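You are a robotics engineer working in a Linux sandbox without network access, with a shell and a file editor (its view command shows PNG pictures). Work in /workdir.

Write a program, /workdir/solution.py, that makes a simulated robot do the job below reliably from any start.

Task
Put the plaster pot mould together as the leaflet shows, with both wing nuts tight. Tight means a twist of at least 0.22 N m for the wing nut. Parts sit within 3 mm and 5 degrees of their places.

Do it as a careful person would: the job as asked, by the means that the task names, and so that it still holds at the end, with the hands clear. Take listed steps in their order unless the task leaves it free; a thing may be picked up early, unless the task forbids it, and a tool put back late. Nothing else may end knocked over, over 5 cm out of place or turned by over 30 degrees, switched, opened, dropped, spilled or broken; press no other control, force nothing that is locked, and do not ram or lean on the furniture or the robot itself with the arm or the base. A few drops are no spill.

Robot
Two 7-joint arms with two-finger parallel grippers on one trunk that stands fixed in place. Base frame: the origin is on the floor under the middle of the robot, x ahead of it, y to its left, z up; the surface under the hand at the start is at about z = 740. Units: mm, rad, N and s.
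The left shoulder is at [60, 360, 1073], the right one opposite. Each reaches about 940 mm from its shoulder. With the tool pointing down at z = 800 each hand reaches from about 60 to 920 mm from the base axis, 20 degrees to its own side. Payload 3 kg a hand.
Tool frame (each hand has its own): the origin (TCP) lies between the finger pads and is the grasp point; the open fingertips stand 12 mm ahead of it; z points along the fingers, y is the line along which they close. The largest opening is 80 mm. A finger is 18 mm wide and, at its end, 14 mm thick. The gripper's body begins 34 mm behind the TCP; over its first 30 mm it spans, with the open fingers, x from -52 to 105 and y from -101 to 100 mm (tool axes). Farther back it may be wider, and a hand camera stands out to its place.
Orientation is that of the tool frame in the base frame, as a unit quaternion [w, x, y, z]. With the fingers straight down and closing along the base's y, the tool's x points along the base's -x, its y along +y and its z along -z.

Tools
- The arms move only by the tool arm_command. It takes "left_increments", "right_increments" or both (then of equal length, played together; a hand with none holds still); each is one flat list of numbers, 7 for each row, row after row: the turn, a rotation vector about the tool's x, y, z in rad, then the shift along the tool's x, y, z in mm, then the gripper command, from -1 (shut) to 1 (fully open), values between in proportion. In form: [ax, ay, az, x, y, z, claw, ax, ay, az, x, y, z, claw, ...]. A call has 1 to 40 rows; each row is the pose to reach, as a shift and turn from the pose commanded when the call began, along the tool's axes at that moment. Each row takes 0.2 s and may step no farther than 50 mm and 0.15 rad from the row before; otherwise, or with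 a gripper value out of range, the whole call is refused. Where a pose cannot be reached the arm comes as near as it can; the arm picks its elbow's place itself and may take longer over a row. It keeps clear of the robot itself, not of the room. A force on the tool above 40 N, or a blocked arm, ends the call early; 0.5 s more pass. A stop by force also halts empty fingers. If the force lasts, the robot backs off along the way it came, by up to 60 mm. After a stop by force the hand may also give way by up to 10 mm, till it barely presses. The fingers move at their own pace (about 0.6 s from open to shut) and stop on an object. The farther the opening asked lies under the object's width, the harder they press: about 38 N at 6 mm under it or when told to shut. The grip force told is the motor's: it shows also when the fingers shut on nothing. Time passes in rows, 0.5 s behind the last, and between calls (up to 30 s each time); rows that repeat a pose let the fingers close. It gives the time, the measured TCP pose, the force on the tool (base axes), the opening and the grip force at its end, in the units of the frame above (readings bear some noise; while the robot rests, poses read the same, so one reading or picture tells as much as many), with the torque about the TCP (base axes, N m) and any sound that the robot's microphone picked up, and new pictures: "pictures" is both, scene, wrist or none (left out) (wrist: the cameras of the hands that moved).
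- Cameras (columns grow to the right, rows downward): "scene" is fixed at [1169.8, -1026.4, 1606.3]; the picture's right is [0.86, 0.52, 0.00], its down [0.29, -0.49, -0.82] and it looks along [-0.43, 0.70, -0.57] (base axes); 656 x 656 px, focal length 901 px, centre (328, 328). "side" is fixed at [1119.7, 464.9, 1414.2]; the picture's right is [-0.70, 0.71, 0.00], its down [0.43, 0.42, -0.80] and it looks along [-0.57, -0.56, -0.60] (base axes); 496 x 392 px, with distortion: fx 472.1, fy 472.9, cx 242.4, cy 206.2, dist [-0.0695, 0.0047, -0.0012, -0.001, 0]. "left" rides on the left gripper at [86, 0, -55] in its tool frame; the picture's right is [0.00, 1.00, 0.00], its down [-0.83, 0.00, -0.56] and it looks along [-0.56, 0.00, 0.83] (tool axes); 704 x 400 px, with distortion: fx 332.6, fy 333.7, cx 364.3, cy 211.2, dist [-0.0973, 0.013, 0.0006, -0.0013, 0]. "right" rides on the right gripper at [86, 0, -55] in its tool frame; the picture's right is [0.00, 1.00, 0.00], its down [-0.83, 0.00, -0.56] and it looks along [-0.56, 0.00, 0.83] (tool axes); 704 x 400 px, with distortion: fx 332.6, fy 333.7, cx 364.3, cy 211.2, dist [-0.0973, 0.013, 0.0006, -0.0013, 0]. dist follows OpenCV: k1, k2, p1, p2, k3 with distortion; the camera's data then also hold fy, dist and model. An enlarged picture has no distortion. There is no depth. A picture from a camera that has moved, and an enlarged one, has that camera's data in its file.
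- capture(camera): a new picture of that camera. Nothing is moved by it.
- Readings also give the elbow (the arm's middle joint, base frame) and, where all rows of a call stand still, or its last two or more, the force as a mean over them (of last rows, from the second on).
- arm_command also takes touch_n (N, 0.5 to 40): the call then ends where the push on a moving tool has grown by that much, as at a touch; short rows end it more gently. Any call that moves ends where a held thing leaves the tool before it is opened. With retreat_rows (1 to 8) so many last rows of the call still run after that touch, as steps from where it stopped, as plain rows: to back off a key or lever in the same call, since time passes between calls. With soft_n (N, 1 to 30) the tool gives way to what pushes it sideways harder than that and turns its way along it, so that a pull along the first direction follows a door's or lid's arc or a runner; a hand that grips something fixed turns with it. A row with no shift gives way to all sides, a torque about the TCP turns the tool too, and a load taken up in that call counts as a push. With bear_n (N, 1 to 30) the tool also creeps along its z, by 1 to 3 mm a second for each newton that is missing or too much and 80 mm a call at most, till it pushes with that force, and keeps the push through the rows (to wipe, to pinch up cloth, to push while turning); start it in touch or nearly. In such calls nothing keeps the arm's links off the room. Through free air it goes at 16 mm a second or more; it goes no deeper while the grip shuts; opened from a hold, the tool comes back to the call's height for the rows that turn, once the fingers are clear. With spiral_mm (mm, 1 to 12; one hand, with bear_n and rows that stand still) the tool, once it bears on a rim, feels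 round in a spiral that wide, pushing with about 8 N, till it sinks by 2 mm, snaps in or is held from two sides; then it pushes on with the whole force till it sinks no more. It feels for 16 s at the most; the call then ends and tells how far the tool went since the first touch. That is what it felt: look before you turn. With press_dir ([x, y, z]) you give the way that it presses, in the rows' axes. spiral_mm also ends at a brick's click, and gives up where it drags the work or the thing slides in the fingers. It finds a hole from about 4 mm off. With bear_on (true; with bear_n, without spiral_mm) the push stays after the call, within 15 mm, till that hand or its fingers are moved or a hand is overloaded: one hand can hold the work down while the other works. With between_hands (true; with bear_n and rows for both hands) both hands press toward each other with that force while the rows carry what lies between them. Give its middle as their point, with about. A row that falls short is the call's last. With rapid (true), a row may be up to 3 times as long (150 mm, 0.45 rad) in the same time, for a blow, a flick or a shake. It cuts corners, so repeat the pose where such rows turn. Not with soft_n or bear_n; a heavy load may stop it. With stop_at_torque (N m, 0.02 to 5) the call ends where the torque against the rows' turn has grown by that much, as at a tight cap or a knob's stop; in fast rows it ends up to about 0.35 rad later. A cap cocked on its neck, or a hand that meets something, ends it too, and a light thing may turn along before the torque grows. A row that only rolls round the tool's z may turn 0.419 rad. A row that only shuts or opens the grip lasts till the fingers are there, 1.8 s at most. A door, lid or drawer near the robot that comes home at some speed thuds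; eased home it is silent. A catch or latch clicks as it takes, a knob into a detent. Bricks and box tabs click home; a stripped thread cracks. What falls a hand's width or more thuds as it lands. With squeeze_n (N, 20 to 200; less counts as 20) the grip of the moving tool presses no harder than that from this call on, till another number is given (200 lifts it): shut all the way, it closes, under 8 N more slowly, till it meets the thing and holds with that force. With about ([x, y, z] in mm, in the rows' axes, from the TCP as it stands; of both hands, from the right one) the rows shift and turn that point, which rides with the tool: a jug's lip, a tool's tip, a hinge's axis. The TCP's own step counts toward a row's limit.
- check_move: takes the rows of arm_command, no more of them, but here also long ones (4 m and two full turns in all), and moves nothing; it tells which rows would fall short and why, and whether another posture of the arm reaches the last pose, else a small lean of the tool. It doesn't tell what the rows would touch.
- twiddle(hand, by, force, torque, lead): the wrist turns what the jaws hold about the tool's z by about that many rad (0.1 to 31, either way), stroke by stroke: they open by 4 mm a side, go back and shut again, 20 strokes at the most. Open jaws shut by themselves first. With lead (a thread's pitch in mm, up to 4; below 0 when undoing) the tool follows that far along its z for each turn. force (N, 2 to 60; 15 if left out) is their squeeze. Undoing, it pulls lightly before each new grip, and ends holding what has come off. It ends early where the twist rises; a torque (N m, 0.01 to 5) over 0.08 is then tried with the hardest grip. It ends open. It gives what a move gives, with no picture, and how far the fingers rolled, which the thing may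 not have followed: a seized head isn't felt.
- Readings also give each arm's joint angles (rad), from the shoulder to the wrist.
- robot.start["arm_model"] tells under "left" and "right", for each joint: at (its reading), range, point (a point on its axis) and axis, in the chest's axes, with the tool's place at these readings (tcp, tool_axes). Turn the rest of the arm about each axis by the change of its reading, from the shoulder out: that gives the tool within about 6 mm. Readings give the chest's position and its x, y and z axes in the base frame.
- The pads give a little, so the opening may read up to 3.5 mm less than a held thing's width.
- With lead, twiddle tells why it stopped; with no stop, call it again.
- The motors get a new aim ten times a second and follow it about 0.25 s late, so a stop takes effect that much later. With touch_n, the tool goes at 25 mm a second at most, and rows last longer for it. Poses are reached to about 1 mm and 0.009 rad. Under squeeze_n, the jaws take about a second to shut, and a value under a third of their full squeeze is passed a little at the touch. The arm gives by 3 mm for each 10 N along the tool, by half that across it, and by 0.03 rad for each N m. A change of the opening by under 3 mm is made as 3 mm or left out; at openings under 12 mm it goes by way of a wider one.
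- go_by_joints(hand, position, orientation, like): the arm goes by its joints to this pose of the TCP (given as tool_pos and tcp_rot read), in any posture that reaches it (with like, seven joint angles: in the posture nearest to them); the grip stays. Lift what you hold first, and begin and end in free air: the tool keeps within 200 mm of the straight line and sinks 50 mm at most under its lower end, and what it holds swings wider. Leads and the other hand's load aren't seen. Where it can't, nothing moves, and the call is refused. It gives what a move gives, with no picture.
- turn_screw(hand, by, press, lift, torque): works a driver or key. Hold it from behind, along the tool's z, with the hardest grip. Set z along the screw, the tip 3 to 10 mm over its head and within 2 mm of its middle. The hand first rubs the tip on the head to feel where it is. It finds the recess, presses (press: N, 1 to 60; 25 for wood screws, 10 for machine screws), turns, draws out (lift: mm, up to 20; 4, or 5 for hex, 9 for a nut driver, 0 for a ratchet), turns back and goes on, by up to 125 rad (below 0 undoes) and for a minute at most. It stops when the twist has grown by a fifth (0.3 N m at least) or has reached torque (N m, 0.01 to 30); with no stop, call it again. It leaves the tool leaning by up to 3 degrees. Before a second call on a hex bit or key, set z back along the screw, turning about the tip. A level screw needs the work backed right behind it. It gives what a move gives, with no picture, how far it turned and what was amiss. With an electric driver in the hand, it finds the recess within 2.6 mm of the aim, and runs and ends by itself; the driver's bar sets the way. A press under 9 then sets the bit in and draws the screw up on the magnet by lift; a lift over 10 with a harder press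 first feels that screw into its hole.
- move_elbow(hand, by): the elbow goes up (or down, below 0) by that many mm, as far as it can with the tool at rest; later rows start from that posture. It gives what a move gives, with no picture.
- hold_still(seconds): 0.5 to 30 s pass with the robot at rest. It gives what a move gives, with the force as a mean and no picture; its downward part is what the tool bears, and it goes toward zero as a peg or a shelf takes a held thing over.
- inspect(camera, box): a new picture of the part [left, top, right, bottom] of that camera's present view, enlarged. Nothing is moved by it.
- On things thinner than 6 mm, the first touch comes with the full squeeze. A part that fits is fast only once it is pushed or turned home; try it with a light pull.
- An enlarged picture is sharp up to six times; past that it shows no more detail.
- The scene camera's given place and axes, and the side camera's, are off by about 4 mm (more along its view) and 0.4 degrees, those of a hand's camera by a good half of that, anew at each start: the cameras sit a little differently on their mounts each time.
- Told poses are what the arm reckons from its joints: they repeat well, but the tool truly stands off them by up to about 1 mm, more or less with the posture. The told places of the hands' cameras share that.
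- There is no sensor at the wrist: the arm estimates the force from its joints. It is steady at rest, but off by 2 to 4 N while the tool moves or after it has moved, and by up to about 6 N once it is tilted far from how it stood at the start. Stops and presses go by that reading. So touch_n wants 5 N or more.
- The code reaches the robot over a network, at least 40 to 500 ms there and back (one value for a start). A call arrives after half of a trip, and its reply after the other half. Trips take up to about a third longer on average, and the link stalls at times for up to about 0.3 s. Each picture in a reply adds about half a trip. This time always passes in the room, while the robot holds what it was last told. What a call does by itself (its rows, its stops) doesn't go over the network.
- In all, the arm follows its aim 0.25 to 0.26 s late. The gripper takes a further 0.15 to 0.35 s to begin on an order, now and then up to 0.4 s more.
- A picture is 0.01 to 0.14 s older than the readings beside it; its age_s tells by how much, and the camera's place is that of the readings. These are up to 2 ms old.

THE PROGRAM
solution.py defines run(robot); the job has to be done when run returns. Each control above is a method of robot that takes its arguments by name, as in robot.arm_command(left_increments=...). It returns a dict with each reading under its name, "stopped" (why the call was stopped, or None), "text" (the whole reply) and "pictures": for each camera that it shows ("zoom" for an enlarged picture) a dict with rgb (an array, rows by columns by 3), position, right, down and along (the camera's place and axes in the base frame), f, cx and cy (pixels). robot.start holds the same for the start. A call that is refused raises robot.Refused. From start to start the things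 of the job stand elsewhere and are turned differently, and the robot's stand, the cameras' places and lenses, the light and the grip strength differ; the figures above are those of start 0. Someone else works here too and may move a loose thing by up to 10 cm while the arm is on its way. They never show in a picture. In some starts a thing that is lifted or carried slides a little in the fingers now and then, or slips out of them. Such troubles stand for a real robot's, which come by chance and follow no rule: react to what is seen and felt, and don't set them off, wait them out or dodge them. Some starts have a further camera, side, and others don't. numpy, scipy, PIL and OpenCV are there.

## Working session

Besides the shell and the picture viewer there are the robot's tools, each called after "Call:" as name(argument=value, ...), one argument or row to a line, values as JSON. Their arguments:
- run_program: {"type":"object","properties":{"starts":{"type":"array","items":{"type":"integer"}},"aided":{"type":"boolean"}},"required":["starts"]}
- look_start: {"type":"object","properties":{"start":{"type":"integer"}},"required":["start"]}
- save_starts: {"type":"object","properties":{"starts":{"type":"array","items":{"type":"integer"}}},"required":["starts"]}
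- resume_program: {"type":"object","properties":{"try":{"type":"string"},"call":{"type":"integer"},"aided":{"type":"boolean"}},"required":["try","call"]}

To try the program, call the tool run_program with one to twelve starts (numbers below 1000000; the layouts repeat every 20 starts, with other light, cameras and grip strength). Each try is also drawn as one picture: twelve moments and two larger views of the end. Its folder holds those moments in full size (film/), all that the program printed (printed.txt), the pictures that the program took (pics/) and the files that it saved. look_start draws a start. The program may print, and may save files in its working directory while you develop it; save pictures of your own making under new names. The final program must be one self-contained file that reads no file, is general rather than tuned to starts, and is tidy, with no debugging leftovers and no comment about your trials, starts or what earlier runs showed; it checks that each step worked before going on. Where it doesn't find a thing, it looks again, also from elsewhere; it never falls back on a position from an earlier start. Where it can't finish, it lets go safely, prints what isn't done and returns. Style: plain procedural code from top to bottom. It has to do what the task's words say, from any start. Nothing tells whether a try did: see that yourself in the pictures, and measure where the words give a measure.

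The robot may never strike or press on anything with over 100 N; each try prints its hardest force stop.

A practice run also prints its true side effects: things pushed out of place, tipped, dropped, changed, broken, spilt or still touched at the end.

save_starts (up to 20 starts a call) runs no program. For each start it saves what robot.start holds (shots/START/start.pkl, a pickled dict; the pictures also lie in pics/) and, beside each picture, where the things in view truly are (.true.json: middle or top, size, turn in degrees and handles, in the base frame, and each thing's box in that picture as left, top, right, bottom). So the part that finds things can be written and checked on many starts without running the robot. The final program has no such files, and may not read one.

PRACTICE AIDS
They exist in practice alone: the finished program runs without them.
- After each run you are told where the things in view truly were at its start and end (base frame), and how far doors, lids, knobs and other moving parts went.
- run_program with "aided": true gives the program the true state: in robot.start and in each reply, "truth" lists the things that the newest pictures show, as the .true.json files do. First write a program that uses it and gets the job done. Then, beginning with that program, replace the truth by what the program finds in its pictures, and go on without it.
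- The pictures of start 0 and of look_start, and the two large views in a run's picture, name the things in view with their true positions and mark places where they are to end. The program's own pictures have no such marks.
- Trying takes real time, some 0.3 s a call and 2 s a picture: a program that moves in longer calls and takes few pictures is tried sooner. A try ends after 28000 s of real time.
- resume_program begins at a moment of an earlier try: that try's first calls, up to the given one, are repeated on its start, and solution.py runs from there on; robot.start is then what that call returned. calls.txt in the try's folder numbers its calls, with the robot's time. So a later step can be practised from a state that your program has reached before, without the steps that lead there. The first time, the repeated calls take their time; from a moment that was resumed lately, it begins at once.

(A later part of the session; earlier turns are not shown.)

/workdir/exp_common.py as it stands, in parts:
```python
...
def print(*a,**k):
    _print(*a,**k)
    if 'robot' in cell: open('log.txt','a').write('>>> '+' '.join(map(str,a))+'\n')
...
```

```bash
cd /workdir && sed -n '273,300p;341,353p' runs/047_start51/log.txt | sed 's/ all \[.*//; s/ s None e.*//' | cut -c1-150; echo; sed -n '216,232p' runs/047_start51/log.txt | sed 's/ all \[.*//; s/ s None e.*//' | cut -c1-150; grep -c . runs/047_start51/calls.txt; grep -ih "sound\|heard\|click\|crack" runs/047_start*/trace.txt | sed 's/.*gap/gap/' | sort | uniq -c | sort -rn | head
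```

```text
241 t924 checkpoint put_aside calls 418
242 t935 nut nut [702.9 79.86 839.15] yaw -26.1 lean 0.4 q 0.6 n 3 high 0.47 off [ 0.64 -1.33] lag -0.02
243 t939 mould base [634.78 38.57 738.93] yaw -148.7 lean 0.0 q 0.72 by [ 0.63 -0.38 0.14]
244 t939 nut nut [702.83 79.76 838.96] yaw -26.0 lean 0.2 q 0.71 n 3 high 0.07 off [-0.4 -0.33] lag 0.01
245 t944 mould base [634.88 38.63 738.91] yaw -148.8 lean 0.0 q 0.61 by [ 0.1 0.06 -0.02]
246 t944 nut nut [702.88 79.85 838.88] yaw -26.1 lean 0.1 q 0.66 n 3 high 0.02 off [-0.43 -0.32] lag -0.0
247 t959 stroke p [703.2 80.2 853.8] F [-0.5 1.9 4.3] Tz -0.12 gap 16.2 turned -2.0 high 0.41
248 t959 mould base [634.65 38.2 739.08] yaw -149.0 lean 0.0 q 0.72 by [-0.23 -0.43 0.17]
249 t959 nut nut [703.46 79.53 839.33] yaw 91.7 lean 0.5 q 0.62 n 3 high 0.32 off [0.19 0.04] lag 0.06
250 t968 stroke p [703. 79.9 853.4] F [0.7 0.2 0. ] Tz -0.02 gap 24.2 turned -3.14 high 0.94
251 t968 mould base [635.41 37.7 738.71] yaw -148.5 lean 0.5 q 0.65 by [ 0.75 -0.51 -0.37]
252 t968 nut nut [703.06 80.3 839.04] yaw -88.9 lean 0.2 q 0.65 n 3 high -0.13 off [0.3 0.53] lag -0.02
253 t976 stroke p [704.2 80. 853.4] F [0. 2.5 2.7] Tz 0.00 gap 24.2 turned -3.15 high 0.5
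254 t976 mould base [635.07 38.12 739.46] yaw -148.3 lean 0.1 q 0.71 by [-0.33 0.42 0.75]
255 t976 nut nut [703.35 80.66 839.36] yaw 93.7 lean 0.2 q 0.65 n 3 high -0.24 off [0.4 0.54] lag 0.03
256 t985 stroke p [703.5 80.1 853.9] F [0.4 2.1 1. ] Tz -0.05 gap 24.2 turned -3.14 high 0.39
257 t985 mould base [634.87 38.37 739.11] yaw -148.4 lean 0.1 q 0.7 by [-0.2 0.25 -0.34]
258 t985 nut nut [703.17 80.6 838.9 ] yaw -86.4 lean 0.3 q 0.66 n 3 high -0.3 off [0.3 0.3] lag 0.0
259 t994 stroke p [703.1 80.6 854. ] F [0.7 1.2 1.6] Tz -0.07 gap 24.2 turned -3.15 high 0.32
260 t994 mould base [635.18 38.13 739.23] yaw -148.2 lean 0.2 q 0.66 by [ 0.31 -0.24 0.12]
261 t994 nut nut [703.16 80.57 839.13] yaw 93.7 lean 0.2 q 0.65 n 3 high -0.29 off [0.26 0.29] lag -0.01
262 t1003 stroke p [703.6 79.4 854.9] F [0.7 1.7 1.6] Tz -0.20 gap 24.2 turned -3.15 high 0.34
263 t1003 mould base [635.35 37.58 739.43] yaw -148.1 lean 0.2 q 0.68 by [ 0.17 -0.55 0.19]
264 t1003 nut nut [703. 79.81 839.17] yaw -85.3 lean 0.1 q 0.65 n 3 high -0.5 off [ 0.1 -0.05] lag 0.01
265 t1012 stroke p [702.9 80.8 854. ] F [2. 0.5 1.4] Tz -0.04 gap 24.2 turned -3.15 high 0.13
266 t1012 mould base [635.3 37.86 738.97] yaw -148.0 lean 0.1 q 0.66 by [-0.05 0.28 -0.45]
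267 t1012 nut nut [703.13 80.84 839.07] yaw 94.7 lean 0.2 q 0.64 n 3 high -0.03 off [0.26 0.47] lag -0.01
268 t1020 stroke p [703.4 79.8 853.9] F [0.5 1.3 1.8] Tz 0.00 gap 24.2 turned -3.15 high 0.59
308 t1138 checkpoint put_aside calls 493
309 t1154 close base [633.69 38.05 740.41] yaw -149.0 lean 0.1 shown 0.82
310 t1164 nut nut [702.66 79.87 839.45] yaw 95.9 lean 0.2 q 0.58 n 3 high -1.02 off [0.53 0.55] lag -0.0
311 t1174 mould base [634.38 38.47 739.07] yaw -147.9 lean 0.1 q 0.77 by [ 0.69 0.42 -1.34]
312 t1174 nut nut [703.41 80.71 838.57] yaw 96.0 lean 0.3 q 0.67 n 3 high -0.32 off [ 1.06 -0.38] lag -0.02
313 t1180 mould base [634.18 38.7 738.84] yaw -148.0 lean 0.2 q 0.74 by [-0.2 0.23 -0.23]
314 t1180 nut nut [703.46 80.63 838.51] yaw 96.1 lean 0.4 q 0.62 n 3 high -0.08 off [ 1.14 -0.55] lag 0.0
315 t1195 stroke p [702. 79.7 852.4] F [-2.7 -2. 3.4] Tz -0.02 gap 16.2 turned -2.0 high 0.32
   TRUE t1195 foot (635.0, 39.0, 774.0, 0) rel [-0.8  0.2 35.2]
   TRUE t1195 plate (635.0, 39.0, 839.0, 5) rel [ -0.6   0.1 100.2]
316 t1195 mould base [634.62 39.45 740.54] yaw -149.9 lean 0.3 q 0.47 by [0.44 0.75 1.7 ]
317 t1195 nut nut [704.23 79.61 838.1 ] yaw -151.3 lean 0.3 q 0.29 n 51 high -2.09 off [-0.1 0.03] lag -0.01
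>>> Trying again: a wing nut isn't to be seen on its stud.

186 t734 checkpoint put_aside calls 339
187 t743 nut nut [565.16 -3.36 839.98] yaw -149.5 lean 0.1 q 0.66 n 3 high -0.65 off [-0.3 0.02] lag -0.01
188 t754 mould base [634.54 38.22 739.11] yaw -148.9 lean 0.2 q 0.79 by [ 0.99 -0.08 -1.39]
189 t754 nut nut [565.98 -3. 839.91] yaw -149.2 lean 0.2 q 0.64 n 3 high 0.69 off [-0.06 -0.14] lag 0.01
190 t760 mould base [634.45 38.37 738.96] yaw -148.9 lean 0.2 q 0.8 by [-0.09 0.15 -0.15]
191 t760 nut nut [565.89 -2.78 839.76] yaw -149.2 lean 0.3 q 0.62 n 3 high 0.65 off [-0.06 -0.2 ] lag -0.0
192 t775 stroke p [565.5 -2.9 854.3] F [-0.6 -1.7 3.7] Tz -0.09 gap 16.4 turned -2.0 high 1.05
193 t775 mould base [634.5 38.12 738.85] yaw -148.9 lean 0.2 q 0.8 by [ 0.05 -0.25 -0.11]
194 t775 nut nut [565.94 -2.94 840.03] yaw -33.6 lean 0.3 q 0.62 n 3 high 1.02 off [-0.06 -0.13] lag 0.02
195 t784 stroke p [566.6 -2.6 853.9] F [-1.5 0.6 2.3] Tz -0.23 gap 24.4 turned -3.15 high 1.65
196 t784 mould base [633.5 39.42 738.6 ] yaw -148.4 lean 0.1 q 0.84 by [-1. 1.3 -0.24]
197 t784 nut nut [565.51 -2.52 840.51] yaw 147.9 lean 0.5 q 0.68 n 3 high 1.69 off [-0.05 -0.21] lag 0.01
198 t793 stroke p [565.8 -2.3 854.7] F [ 0.9 0. -0.2] Tz -0.03 gap 24.4 turned -3.14 high 2.32
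199 t793 mould base [634.36 38.77 739.1 ] yaw -148.8 lean 0.2 q 0.82 by [ 0.86 -0.65 0.5 ]
200 t793 nut nut [565.84 -2.49 841.49] yaw -27.5 lean 0.4 q 0.7 n 3 high 2.26 off [-0.06 -0.17] lag 0.09
201 t802 stroke p [565.8 -2.8 855.5] F [0.5 1.6 2.5] Tz -0.19 gap 24.4 turned -3.15 high 2.89
202 t802 mould base [634.21 38.78 738.93] yaw -148.7 lean 0.2 q 0.83 by [-0.15 0.01 -0.17]
928
      1 gap0.0 stopped in row 6 (right hand): the held thing left the tool; the commanded pose is now the measured one {'heard': 'thud'}
```

```bash
cd /workdir; python3 - <<'EOF'
import re,glob,numpy as np
for f in glob.glob('runs/043_start*/printed.txt'):
    d={}
    for l in open(f):
        m=re.match(r'(\w) g0 (\S+) (\[.*?\]) rel \[(.*?)\] yaw (\S+)',l)
        if m: d.setdefault(m[1],[]).append([*map(float,m[4].split()),float(m[5])]); ex=m[3]; d[m[1]+'x']=ex
    for k in 'ABCD':
        a=np.array(d[k]); print(f[-20:-12],k,d[k+'x'],'x',a[:,0].round(1),'y',a[:,1].round(1))
EOF
for s in 45 46 47 48 50 51 54 56 57 58 59 42; do grep -A6 " drop nut" runs/047_start$s/log.txt | grep -v TRUE | awk -v s=$s '/drop nut/{match($0,/off \[.*\]/); o=substr($0,RSTART,RLENGTH); n=0} /mould base/&&n==0{match($0,/by \[.*\]/); b=substr($0,RSTART,RLENGTH); n=1} /nut nut/&&n==1{match($0,/high [^ ]*/); print s,o,b,substr($0,RSTART,RLENGTH); n=2}'; done
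```

```text
_start24 A [(24.1, 0.1)] x [-0.4 -0.4 -0.2  0.8  0.1 -0.1  0.3 -1.  -0.2 -0.2  0.5 -0.   0.4  0.9] y [-0.4 -0.1 -0.1 -0.2 -0.8 -0.1 -0.1 -0.5 -0.2 -0.2  0.4 -0.2 -0.1 -2.5]
_start24 B [(20.2, 0.0)] x [ 0.1  0.1  0.8 -0.6 -0.1 -0.1  0.3  0.  -0.1  0.4  0.5 -0.   0.1 -0.3] y [-0.4 -1.2 -0.2  0.3 -1.2 -0.1 -0.2 -0.1 -0.2 -0.2 -0.1 -0.1 -0.1 -0. ]
_start24 C [(17.3, 24.2), (19.3, 0.1)] x [-0.2  0.3 -0.1  0.   0.8  0.1 -0.4 -0.2  0.3  0.   0.9 -0.3  0.  -0.7] y [ 0.4  0.3 -0.7 -0.1 -0.  -0.2  0.2  0.1 -0.3  0.1 -0.1 -0.6 -0.1 -0.6]
_start24 D [(16.9, 24.0), (23.9, 0.0)] x [-0.1  0.2  0.   0.1 -0.1  0.3 -0.7 -0.  -0.8  0.  -0.1 -0.5  0.2  0.2] y [-1.9 -1.7 -1.1 -0.1 -0.2  1.2  0.9  0.6 -0.2 -0.2 -0.2 -0.1 -0.3 -0.1]
_start35 A [(23.9, 0.0)] x [-0.5 -0.2 -0.2 -0.1 -0.2 -0.1] y [-0.5  0.   0.4 -0.2 -0.  -0.1]
_start35 B [(20.1, 0.1)] x [-0.6 -0.1 -0.2  0.3  0.1 -0.2] y [-0.  -0.5 -0.3 -1.2  0.5  0. ]
_start35 C [(17.1, 21.8), (19.0, 0.0)] x [ 0.4 -0.1  0.6 -0.1 -0.2 -0.2] y [-0.4 -0.  -0.   0.   0.2 -0. ]
_start35 D [(17.1, 21.8), (24.3, 0.0)] x [-0.2 -0.   1.4 -0.2 -0.2  0.8] y [-0.4  0.1 -0.4  0.1 -0.  -2.2]
45 off [-0.18 -0.18 3.12] by [-0.9 -0.04 0.82] high 6.64
45 off [0.09 0.08 3.7 ] by [0.27 1.52 1.52] high 6.63
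46 off [0.09 0.15 3.14] by [ 0.67 -1.96 -0.38] high 7.03
46 off [ 0.2 -0.2 3.54] by [0.57 0.04 0.28] high 5.76
47 off [0.28 0.13 4.18] by [ 0.29 -0.8 0.23] high 7.31
47 off [-0.56 0.02 3.59] by [ 0.45 -0.09 -0.09] high 6.36
48 off [ 0.01 -0.01 3.62] by [-0.09 0.02 -0.12] high 6.44
48 off [0.38 0.11 3.35] by [ 0.48 0.84 -0.09] high 6.98
50 off [-0.44 -0.38 2.99] by [-0.41 0.46 -0.07] high 6.48
50 off [-0.25 0.25 3.8 ] by [ 0.19 0.05 -0.04] high 6.86
51 off [0.06 0.04 3.55] by [ 0.6 -0.54 0.73] high 6.28
54 off [-0.05 -0.14 3.68] by [-0.31 -0.24 -0.46] high 7.5
54 off [0.44 0. 3.37] by [-0.08 0.62 0.3 ] high 6.94
56 off [-0.03 0.04 3.56] by [-0.52 0.46 -0.09] high 6.59
56 off [0. 0.46 3.82] by [0.03 0.22 0.78] high 6.5
57 off [0.24 0.27 3.78] by [ 0.24 -0.49 0.11] high 6.57
57 off [-0.23 -0.2 3.2 ] by [-0.13 1.19 -1.69] high 6.59
58 off [ 0.76 -0.14 3.68] by [ 0.17 -1. -0.03] high 6.25
58 off [-0.37 -0.21 3.45] by [ 0.21 -0.1 0.72] high 6.3
59 off [-0.37 -0.11 3.88] by [-0.79 -0.83 -0.13] high 6.82
59 off [-0.2 -0.33 3.02] by [ 0.47 0.45 -0.43] high 6.69
42 off [-0.33 -0.23 3.69] by [ 0.27 -0.9 -0.25] high 6.71
42 off [0.17 0.1 3.95] by [ 0.38 -0.06 0.15] high 6.89
```

```bash
cd /workdir && wc -l src/*.py && cat build.sh && ls
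```

```text
  210 src/10_geometry.py
   82 src/15_models.py
  128 src/20_vision.py
  176 src/30_robot.py
  182 src/35_map.py
  181 src/37_search.py
  190 src/40_plan.py
  131 src/50_moves.py
  125 src/55_survey.py
  160 src/58_handling.py
  210 src/60_nuts.py
  238 src/90_main.py
 2013 total
#!/bin/bash
# build.sh            -> full program;  build.sh exp.py -> library + experiment (later defs override)
cd /workdir; cat src/*.py "$@" > solution.py; python3 -c "import ast;ast.parse(open('solution.py').read())"
__pycache__
build.sh
devlib.py
dimfit.py
exp1.py
exp2.py
exp3.py
exp4.py
exp5.py
exp6.py
exp7.py
exp_common.py
exp_d.py
exp_f.py
exp_grip.py
exp_k.py
exp_n.py
exp_pop.py
exp_t.py
exp_u.py
gridview.py
lg.sh
montage.py
offl.py
old
padfit.py
pics
runs
shots
solution.py
src
start0
surveys
t_b2.py
t_base.py
t_c.py
t_col.py
t_d2.py
t_d3.py
t_det.py
t_lay.py
t_m.py
t_p2.py
t_p3.py
t_plan.py
t_post.py
t_post2.py
tmp
```

```bash
cd /workdir && cat src/10_geometry.py src/15_models.py src/20_vision.py
```

```text
"""Puts the plaster pot mould together: foot piece, drain pins, side pieces, pouring plate, wing nuts.

Every thing is a model made of convex solids. The hand cameras find its pose by fitting the
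model's edges to the pictures; the same models serve to plan grips and paths that touch nothing.
Lengths are in mm, angles in rad, and a pose is a 4 x 4 matrix.
"""
import cv2
import numpy as np
from scipy import ndimage
from scipy.spatial import ConvexHull
from scipy.spatial.transform import Rotation

# ---------------------------------------------------------------- poses

X, Y, Z = np.eye(3)


def turn(vector):
    """The pose that turns about a rotation vector."""
    pose = np.eye(4)
    pose[:3, :3] = cv2.Rodrigues(np.asarray(vector, float))[0]
    return pose


def shift(vector):
    """The pose that shifts by a vector."""
    pose = np.eye(4)
    pose[:3, 3] = vector
    return pose


def inverse(pose):
    back = np.eye(4)
    back[:3, :3] = pose[:3, :3].T
    back[:3, 3] = -pose[:3, 3] @ pose[:3, :3]
    return back


def carry(pose, points):
    return np.asarray(points, float) @ pose[:3, :3].T + pose[:3, 3]


def rotation_of(pose):
    return Rotation.from_matrix(pose[:3, :3]).as_rotvec()


def angle_between(pose, other):
    return float(np.linalg.norm(rotation_of(inverse(pose) @ other)))


def turn_about(point, vector):
    return shift(point) @ turn(vector) @ shift(-np.asarray(point, float))


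def unit(vectors):
    vectors = np.asarray(vectors, float)
    return vectors / (np.linalg.norm(vectors, axis=-1, keepdims=True) + 1e-12)


def turn_onto(start, goal):
    """The rotation vector of the least turn that takes one direction onto another."""
    axis = np.cross(unit(start), unit(goal))
    angle = np.arctan2(np.linalg.norm(axis), unit(start) @ unit(goal))
    if np.linalg.norm(axis) < 1e-9:
        axis = np.cross(start, X if abs(unit(start)[0]) < 0.9 else Y)
    return unit(axis) * angle


def lean_of(pose):
    """The angle between a pose's z axis and the vertical."""
    return float(np.arccos(np.clip(pose[2, 2], -1, 1)))


def yaw_of(poses):
    """How far poses are turned about the vertical, apart from their lean."""
    return np.arctan2(poses[..., 1, 0] - poses[..., 0, 1], poses[..., 0, 0] + poses[..., 1, 1])


def wrapped(angle, period=2 * np.pi):
    return (angle + period / 2) % period - period / 2


def between(start, goal, share):
    step = inverse(start) @ goal
    return start @ shift(step[:3, 3] * share) @ turn(rotation_of(step) * share)


# ---------------------------------------------------------------- models


def box(xs, ys, zs):
    return np.array([(x, y, z) for x in xs for y in ys for z in zs], float)


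def lathe(profile, x=0.0, y=0.0, sides=24):
    """The corners of a round solid about a vertical axis, from (radius, height) pairs."""
    angles = np.arange(sides) * 2 * np.pi / sides
    return np.array([(x + r * np.cos(a), y + r * np.sin(a), z) for r, z in profile for a in angles])


def slab(outline, half_thickness):
    """The corners of an (x, z) outline that is thickened along y."""
    return np.array([(x, y, z) for x, z in outline for y in (-half_thickness, half_thickness)], float)


def hull_edges(corners, spacing):
    """A convex solid's planes, and points on its edges with direction, length and both face normals."""
    hull = ConvexHull(corners)
    planes = np.unique(hull.equations.round(5) + 0.0, axis=0)
    rows = []
    for face, others in enumerate(hull.neighbors):
        for other in others[others > face]:
            normals = hull.equations[[face, other], :3]
            if normals[0] @ normals[1] < 0.9999:
                a, b = corners[np.intersect1d(hull.simplices[face], hull.simplices[other])]
                length = np.linalg.norm(b - a)
                count = int(np.ceil(length / spacing))
                rows += [[*(a + (b - a) * (i + 0.5) / count), *unit(b - a), length / count, *normals.ravel()]
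                         for i in range(count)]
    return planes, np.array(rows)


def face_points(corners, spacing):
    """Points all over the faces of a convex solid."""
    points = []
    for triangle in corners[ConvexHull(corners).simplices]:
        count = int(np.ptp(triangle, axis=0).max() / spacing) + 2
        u, v = np.triu_indices(count + 1)
        points.append(np.column_stack([u, v - u, count - v]) @ triangle / count)
    return np.vstack(points)


def make_model(solids, cuts=(), spacing=3.0):
    """The union of convex solids, less convex cuts, with sample points on its edges and its faces."""
    pieces = [hull_edges(corners, spacing) for corners in [*solids, *cuts]]
    model = {"planes": np.vstack([planes for planes, _ in pieces]), "solids": len(solids),
             "first": np.cumsum([0] + [len(planes) for planes, _ in pieces[:-1]])}
    kept = []
    for index, (_, rows) in enumerate(pieces):
        crease = (rows[:, 7:10] * rows[:, 10:13]).sum(1) < 0.9
        sideways = np.cross(rows[:, 3:6], rows[:, 7:10])
        around = [distance_to(model, rows[:, :3] + 0.1 * (np.cos(a) * rows[:, 7:10] + np.sin(a) * sideways)) < 0
                  for a in np.arange(0.2, 6.3, np.pi / 4)]
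        keep = np.any(around, 0) & ~np.all(around, 0) & (crease | (index < len(solids)))
        kept.append(np.column_stack([rows, crease, np.full(len(rows), index >= len(solids))])[keep])
    rows = np.vstack(kept)
    corners = np.vstack(solids)
    centre = (corners.min(0) + corners.max(0)) / 2
    skin = np.vstack([face_points(solid, spacing) for solid in solids])
    skin = skin[np.unique(np.floor(skin / max(spacing, 2.5)), axis=0, return_index=True)[1]]
    skin = np.vstack([corners, skin[distance_to(model, skin) > -0.5]]).astype(np.float32)
    model.update(points=rows[:, :3], tangents=rows[:, 3:6], lengths=rows[:, 6],
                 normals=rows[:, 7:13].reshape(-1, 2, 3), crease=rows[:, 13] > 0, cut=rows[:, 14] > 0,
                 corners=corners[ConvexHull(corners).vertices], centre=centre, skin=skin,
                 low=corners.min(0), high=corners.max(0), pieces=solids, cuts=cuts,
                 radius=np.linalg.norm(corners - centre, axis=1).max())
    return model


def piece_distances(model, points):
    heights = points @ model["planes"][:, :3].T + model["planes"][:, 3]
    return np.maximum.reduceat(heights, model["first"], axis=1)


def distance_to(model, points):
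    """How far at least each point lies outside the model; negative inside."""
    distance = piece_distances(model, points)
    outside = distance[:, :model["solids"]].min(1)
    if distance.shape[1] > model["solids"]:
        outside = np.maximum(outside, -distance[:, model["solids"]:].min(1))
    return outside


def spans_of(model, points, rays):
    """How far from their points rays enter and leave each piece of the model; all in the model's frame."""
    planes = model["planes"].astype(np.float32)
    speed = np.atleast_2d(rays).astype(np.float32) @ planes[:, :3].T
    speed[np.abs(speed) < 1e-6] = 1e-6
    meet = -(points.astype(np.float32) @ planes[:, :3].T + planes[:, 3]) / speed
    return (np.maximum.reduceat(np.where(speed < 0, meet, 0), model["first"], axis=1).clip(0),
            np.minimum.reduceat(np.where(speed > 0, meet, 1e4), model["first"], axis=1))


def hidden_by(model, points, eye):
    """Which points the model hides from the eye; all in the model's frame."""
    enter, leave = spans_of(model, points, unit(eye - points))
    leave = np.minimum(leave, np.linalg.norm(eye - points, axis=1)[:, None])
    count = model["solids"]
    depth = (leave[:, :count] - enter[:, :count]).clip(0)
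    hollow = (np.minimum(leave[:, :count, None], leave[:, None, count:])
              - np.maximum(enter[:, :count, None], enter[:, None, count:])).clip(0).sum(2)
    return (depth - hollow).max(1) > 0.3


def joined(parts):
    """One model of several that are fixed to one another, each given with its pose."""
    return make_model(*([carry(pose, corners) for model, pose in parts for corners in model[key]] for key in ("pieces", "cuts")))


def make_wire(lines):
    """A model that consists of straight edges alone, all of them taken as visible."""
    model = make_model([box((0, 1), (0, 1), (900, 901))])
    lines = np.array(lines, float)
    spans = np.repeat(lines[:, 1] - lines[:, 0], 12, axis=0)
    shares = np.tile((np.arange(12) + 0.5) / 12, len(lines))[:, None]
    every = np.ones(len(spans), bool)
    model.update(points=np.repeat(lines[:, 0], 12, axis=0) + spans * shares, tangents=unit(spans),
                 lengths=np.linalg.norm(spans, axis=1) / 12, normals=np.zeros((len(spans), 2, 3)),
                 crease=every, cut=every, centre=np.zeros(3))
    return model


# ---------------------------------------------------------------- the things of the job

BOTH = (-1, 1)
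BASE_TOP, FOOT_HEIGHT, SIDE_HEIGHT, PLATE_HEIGHT, BOARD_TOP = 20.0, 22.0, 46.0, 12.0, 9.0
STUD_X, STUD_TOP, CAVITY_X, PIN_NECK = 80.0, 108.0, 24.0, 11.7


def natch(x, y, z):
    return lathe([(5.65, z), (3.8, z + 5.5)], x, y, 16)


def half_cone(x):
    corners = lathe([(13.5, 0), (19, SIDE_HEIGHT)], x)
    return corners[corners[:, 1] > -1e-6]


WING = [(4.3, 1), (13.1, 5.6), (21.3, 14), (21, 19.8), (18.4, 22), (12, 20.8), (7.5, 12)]

# Each model stands upright on its origin, with its length along x. A side piece has its cavities toward -y.
MODELS = {
    "base": make_model(
        [box((-109.5, 109.5), (-69.7, 69.7), (2.5, BASE_TOP - 1))]
        + [lathe(profile, k * STUD_X, 0, sides) for k in BOTH for profile, sides in (
            ([(8, 18), (8, 25)], 6), ([(3.9, 18), (3.9, STUD_TOP - 2.5)], 16), ([(2.9, 100), (2.9, STUD_TOP)], 16))]
        + [lathe([(4.1, 18), (4.1, 26), (3.4, 27)], k * 46, 0, 16) for k in BOTH]),
    "foot": make_model(
        [box((-58, 58), (-29, 29), (0, FOOT_HEIGHT))] + [natch(i * 49, k * 15.5, FOOT_HEIGHT) for i in BOTH for k in BOTH],
        [lathe(profile, k * CAVITY_X) for k in BOTH for profile in ([(4.3, 8), (4.3, 20.7)], [(4.3, 20.7), (5.5, 22)])]),
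    "pin": make_model([lathe([(3.2, 0), (4, 1), (4, PIN_NECK)]), lathe([(6, PIN_NECK), (6, 28.6), (4, 29.5), (1, 30)])],
                      spacing=1.0),
    "side": make_model([box((-58, 58), (0, 29), (0, SIDE_HEIGHT))] + [natch(k * 49, 15.5, SIDE_HEIGHT) for k in BOTH],
                       [half_cone(k * CAVITY_X) for k in BOTH]),
    "plate": make_model(
        [box((-96, 96), (-29, 29), (0, PLATE_HEIGHT))],
        [lathe([(16.5, 0), (16.5, 12)], k * CAVITY_X) for k in BOTH]
        + [lathe([(6, 0), (6, 12)], i * 49, k * 15.5, 16) for i in BOTH for k in BOTH]
        + [lathe(profile, k * STUD_X, 0, 16) for k in BOTH
           for profile in ([(4.75, 0), (4.75, 10.5)], [(4.75, 10.5), (6.25, 12)])]),
    "nut": make_model([lathe([(9.5, 0), (8, 12)])] + [slab([(k * x, z) for x, z in WING], 1.8) for k in BOTH],
                      [lathe([(4.35, 0), (4.35, 12)])], spacing=1.0),
    "block board": make_model([box((-100, 100), (-120, 120), (0, BOARD_TOP)), box((-47, 47), (-87, -65), (8, 23))],
                              spacing=5.0),
    "rail board": make_model([box((-110, 110), (-120, 120), (0, BOARD_TOP))]
                             + [box((k * 55 - 6, k * 55 + 6), (40, 110), (8, 21)) for k in BOTH], spacing=5.0),
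    "leaflet": make_model([np.array([(x, y, z) for x in (-210, 210) for y, z in ((-96.5, 0), (66, 265), (96.5, 0))])],
                          spacing=10.0),
}

# How many times in a full turn about its own z a thing looks the same.
SPINS = {"base": 2, "foot": 2, "pin": 24, "side": 1, "plate": 2, "nut": 2, "block board": 1, "rail board": 1, "leaflet": 1}

# The hand in its tool frame, and the finger on the +y side when the jaws are shut.
HAND = make_model([
    box((-20, 20), (-103, 101), (-112, -34)), box((-52, -30), (-15, 15), (-82, -46)),
    slab([(75, -65), (96, -50), (110, -72), (89, -85)], 15), slab([(28, -90), (31, -100), (84, -79), (78, -69)], 6),
    lathe([(46, -112), (46, -295)], sides=12), box((-30, 30), (-103, 90), (-153, -112))], spacing=7.0)
FINGER = make_model([
    slab([(k * x, z) for k in BOTH for x, z in ((8.8, -5), (8.8, 10), (6.8, 12.3))], 7.25) + [0, 7.25, 0],
    np.vstack([box((-9, 9), (8, 15), (-5,)), box((-10.5, 10.5), (17, 26), (-23,))]),
    box((-10.5, 10.5), (12, 26), (-34, -23))], spacing=2.5)

# The edges of that finger that show clearly in its own hand's camera.
FINGER_EDGES = [((8, 1.5, 11.15), (8, 9, 11.35)), ((8, 10, 11.3), (8, 13.5, 11.3)), ((-8.7, 1, -4.45), (-8.7, 7, -4.65)),
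                ((8.7, 9.45, -4), (8.7, 9.45, 9)), ((8.7, 14.3, -4), (8.7, 14.3, 8)), ((8, 8, -5), (-7, 8, -5)),
                ((8.7, 8.7, -4.75), (8.7, 15, -4.75))]


def fingers_at(tool, opening):
    return [(FINGER, tool @ side @ shift(Y * opening / 2)) for side in (np.eye(4), np.diag([-1.0, -1, 1, 1]))]


# The steps of the leaflet, each with its part's place on the base.
SIDE_LEVEL = BASE_TOP + FOOT_HEIGHT
PLATE_LEVEL = SIDE_LEVEL + SIDE_HEIGHT
NUT_LEVEL = PLATE_LEVEL + PLATE_HEIGHT
PLACES = {"foot": [shift(Z * BASE_TOP)],
          "pin": [shift([k * CAVITY_X, 0, SIDE_LEVEL - PIN_NECK]) for k in BOTH],
          "side": [shift(Z * SIDE_LEVEL) @ turn(Z * yaw) for yaw in (0, np.pi)],
          "plate": [shift(Z * PLATE_LEVEL)],
          "nut": [shift([k * STUD_X, 0, NUT_LEVEL]) for k in BOTH]}


# ---------------------------------------------------------------- fitting models to pictures


def make_view(picture, camera):
    """A picture without distortion, made ready for fitting; camera is its pose."""
    smooth = cv2.GaussianBlur(picture["rgb"].astype(np.float32), (0, 0), 0.9)
    red, green, blue = cv2.split(np.log(smooth + 8))
    return {"rgb": picture["rgb"], "smooth": smooth, "tint": np.dstack([red - green, blue - green, green]),
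            "camera": camera, "f": picture["f"], "middle": np.array([picture["cx"], picture["cy"]]) - 0.5,
            "size": np.array(smooth.shape[1::-1]), "blinds": []}


def pixels_of(view, points):
    local = carry(inverse(view["camera"]), points)
    return view["middle"] + view["f"] * local[..., :2] / np.maximum(local[..., 2:], 1.0)


def inside(view, pixels, margin=3):
    return ((pixels > margin) & (pixels < view["size"] - 1 - margin)).all(-1)


def point_under(view, pixels, height):
    """Where the rays through pixels meet a level plane."""
    flat = (np.asarray(pixels, float) - view["middle"]) / view["f"]
    rays = np.concatenate([flat, np.ones(flat.shape[:-1] + (1,))], -1) @ view["camera"][:3, :3].T
    eye = view["camera"][:3, 3]
    return eye + rays * (height - eye[2]) / np.minimum(rays[..., 2:], -1e-3)


def edges_in_view(model, pose, view, others=(), most=500):
    """The model's edge points that the view shows: points, pixels, normals in the picture, lengths in pixels."""
    eye = view["camera"][:3, 3]
    local_eye = carry(inverse(pose), eye)
    facing = np.einsum("nij,nj->ni", model["normals"], local_eye - model["points"]) > 0
    chosen = np.flatnonzero(np.where(model["crease"], facing.any(1) | model["cut"], facing[:, 0] != facing[:, 1]))
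    chosen = chosen[inside(view, pixels_of(view, carry(pose, model["points"][chosen])))]
    stride = max(1, len(chosen) // most)
    chosen = chosen[::stride]
    chosen = chosen[~hidden_by(model, model["points"][chosen], local_eye)]
    for other, other_pose in [*others, *view["blinds"]]:
        back = inverse(other_pose)
        chosen = chosen[~hidden_by(other, carry(back @ pose, model["points"][chosen]), carry(back, eye))]
    points = carry(pose, model["points"][chosen])
    pixels = pixels_of(view, points)
    along = (pixels_of(view, points + 0.1 * model["tangents"][chosen] @ pose[:3, :3].T) - pixels) * 10
    lengths = np.linalg.norm(along, axis=1) * model["lengths"][chosen] * stride
    return points, pixels, unit(along[:, ::-1] * [1, -1]), lengths


def edge_profiles(view, pixels, normals, reach):
    """The strength of edges that run along the model's, at whole pixels from -reach to reach across them."""
    across = np.arange(-reach - 1, reach + 2)[None, :, None] * normals[:, None]
    along = normals[:, None, ::-1] * [1, -1]
    strips = []
    for step in (-2, 0, 2):
        grid = (pixels[:, None] + across + step * along).astype(np.float32)
        strips.append(cv2.remap(view["smooth"], grid, None, cv2.INTER_LINEAR, borderMode=cv2.BORDER_REPLICATE))
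    mean = sum(strips) / 3
    rise = np.linalg.norm(mean[:, 2:] - mean[:, :-2], axis=2) / 2
    drift = np.linalg.norm(strips[2] - strips[0], axis=2)[:, 1:-1] / 4
    return rise, drift


def edge_peaks(view, pixels, normals, reach):
    """For each edge point the offsets of the picture's edges near it, and how credible each one is."""
    rise, drift = edge_profiles(view, pixels, normals, reach + 1)
    before, here, after = rise[:, :-2], rise[:, 1:-1], rise[:, 2:]
    peak = (here >= before) & (here > after)
    offsets = np.arange(-reach, reach + 1) + np.where(peak, (after - before) / (4 * here - 2 * before - 2 * after + 1e-6), 0)
    aligned = here ** 2 / (here ** 2 + 4 * drift[:, 1:-1] ** 2 + 1e-6)
    return offsets, peak * aligned * here ** 2 / (here ** 2 + 3.0 ** 2)


def fit(model, pose, views, reach, others=(), spread=(20, 20, 20, 0.5, 0.5, 0.5), prior=None):
    """Moves a model till its edges lie on those of the views.

    reach is how many mm off the pose may be. spread tells how far the result may plausibly lie from
    the prior (the given pose if none), along and about the base axes. Gives the pose and its support.
    """
    prior = pose if prior is None else prior
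    stiffness = np.diag(1 / np.square(spread))
    while True:
        centre = carry(pose, model["centre"])
        terms, widest = [], 0
        for view in views:
            points, pixels, normals, lengths = edges_in_view(model, pose, view, others)
            if len(points) < 4:
                continue
            local = carry(inverse(view["camera"]), points)
            scale = view["f"] / local[:, 2:]
            pull = np.column_stack([normals, -(normals * local[:, :2] / local[:, 2:]).sum(1)]) * scale
            pull = pull @ view["camera"][:3, :3].T
            width = float(np.clip(reach * np.median(scale), 3, 60))
            widest = max(widest, width)
            terms.append((np.hstack([pull, np.cross(points - centre, pull)]), np.minimum(lengths, 25) / 25, width,
                          *edge_peaks(view, pixels, normals, int(np.ceil(width)))))
        if not terms:
            return pose, 0.0
        off = np.concatenate([centre - carry(prior, model["centre"]), rotation_of(pose @ inverse(prior))])
        step = np.zeros(6)
        for narrowing in (0.7, 0.6, 0.5, 0.4, 0.33):
            normal_matrix, right_side = stiffness.copy(), -stiffness @ off
            for jacobian, weights, width, offsets, credit in terms:
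                sigma = width * narrowing
                likely = credit * np.exp(-0.5 * ((offsets - (jacobian @ step)[:, None]) / sigma) ** 2)
                best = np.arange(len(likely)), likely.argmax(1)
                weighted = jacobian.T * (weights * likely[best] / sigma ** 2)
                normal_matrix += weighted @ jacobian
                right_side += weighted @ offsets[best]
            step = np.linalg.solve(normal_matrix, right_side)
        pose = shift(step[:3]) @ turn_about(centre, step[3:]) @ pose
        if widest <= 3:
            return pose, support(model, pose, views, others)
        reach *= 0.55


def support(model, pose, views, others=()):
    """The share of the model's visible edges, 0 to 1, on which the views show an edge."""
    found = total = 0.0
    for view in views:
        _, pixels, normals, lengths = edges_in_view(model, pose, view, others)
        if len(pixels):
            offsets, credit = edge_peaks(view, pixels, normals, 3)
            found += lengths @ (credit * np.exp(-0.5 * (offsets / 1.3) ** 2)).max(1)
            total += lengths.sum()
    return found / (total + 20)
```

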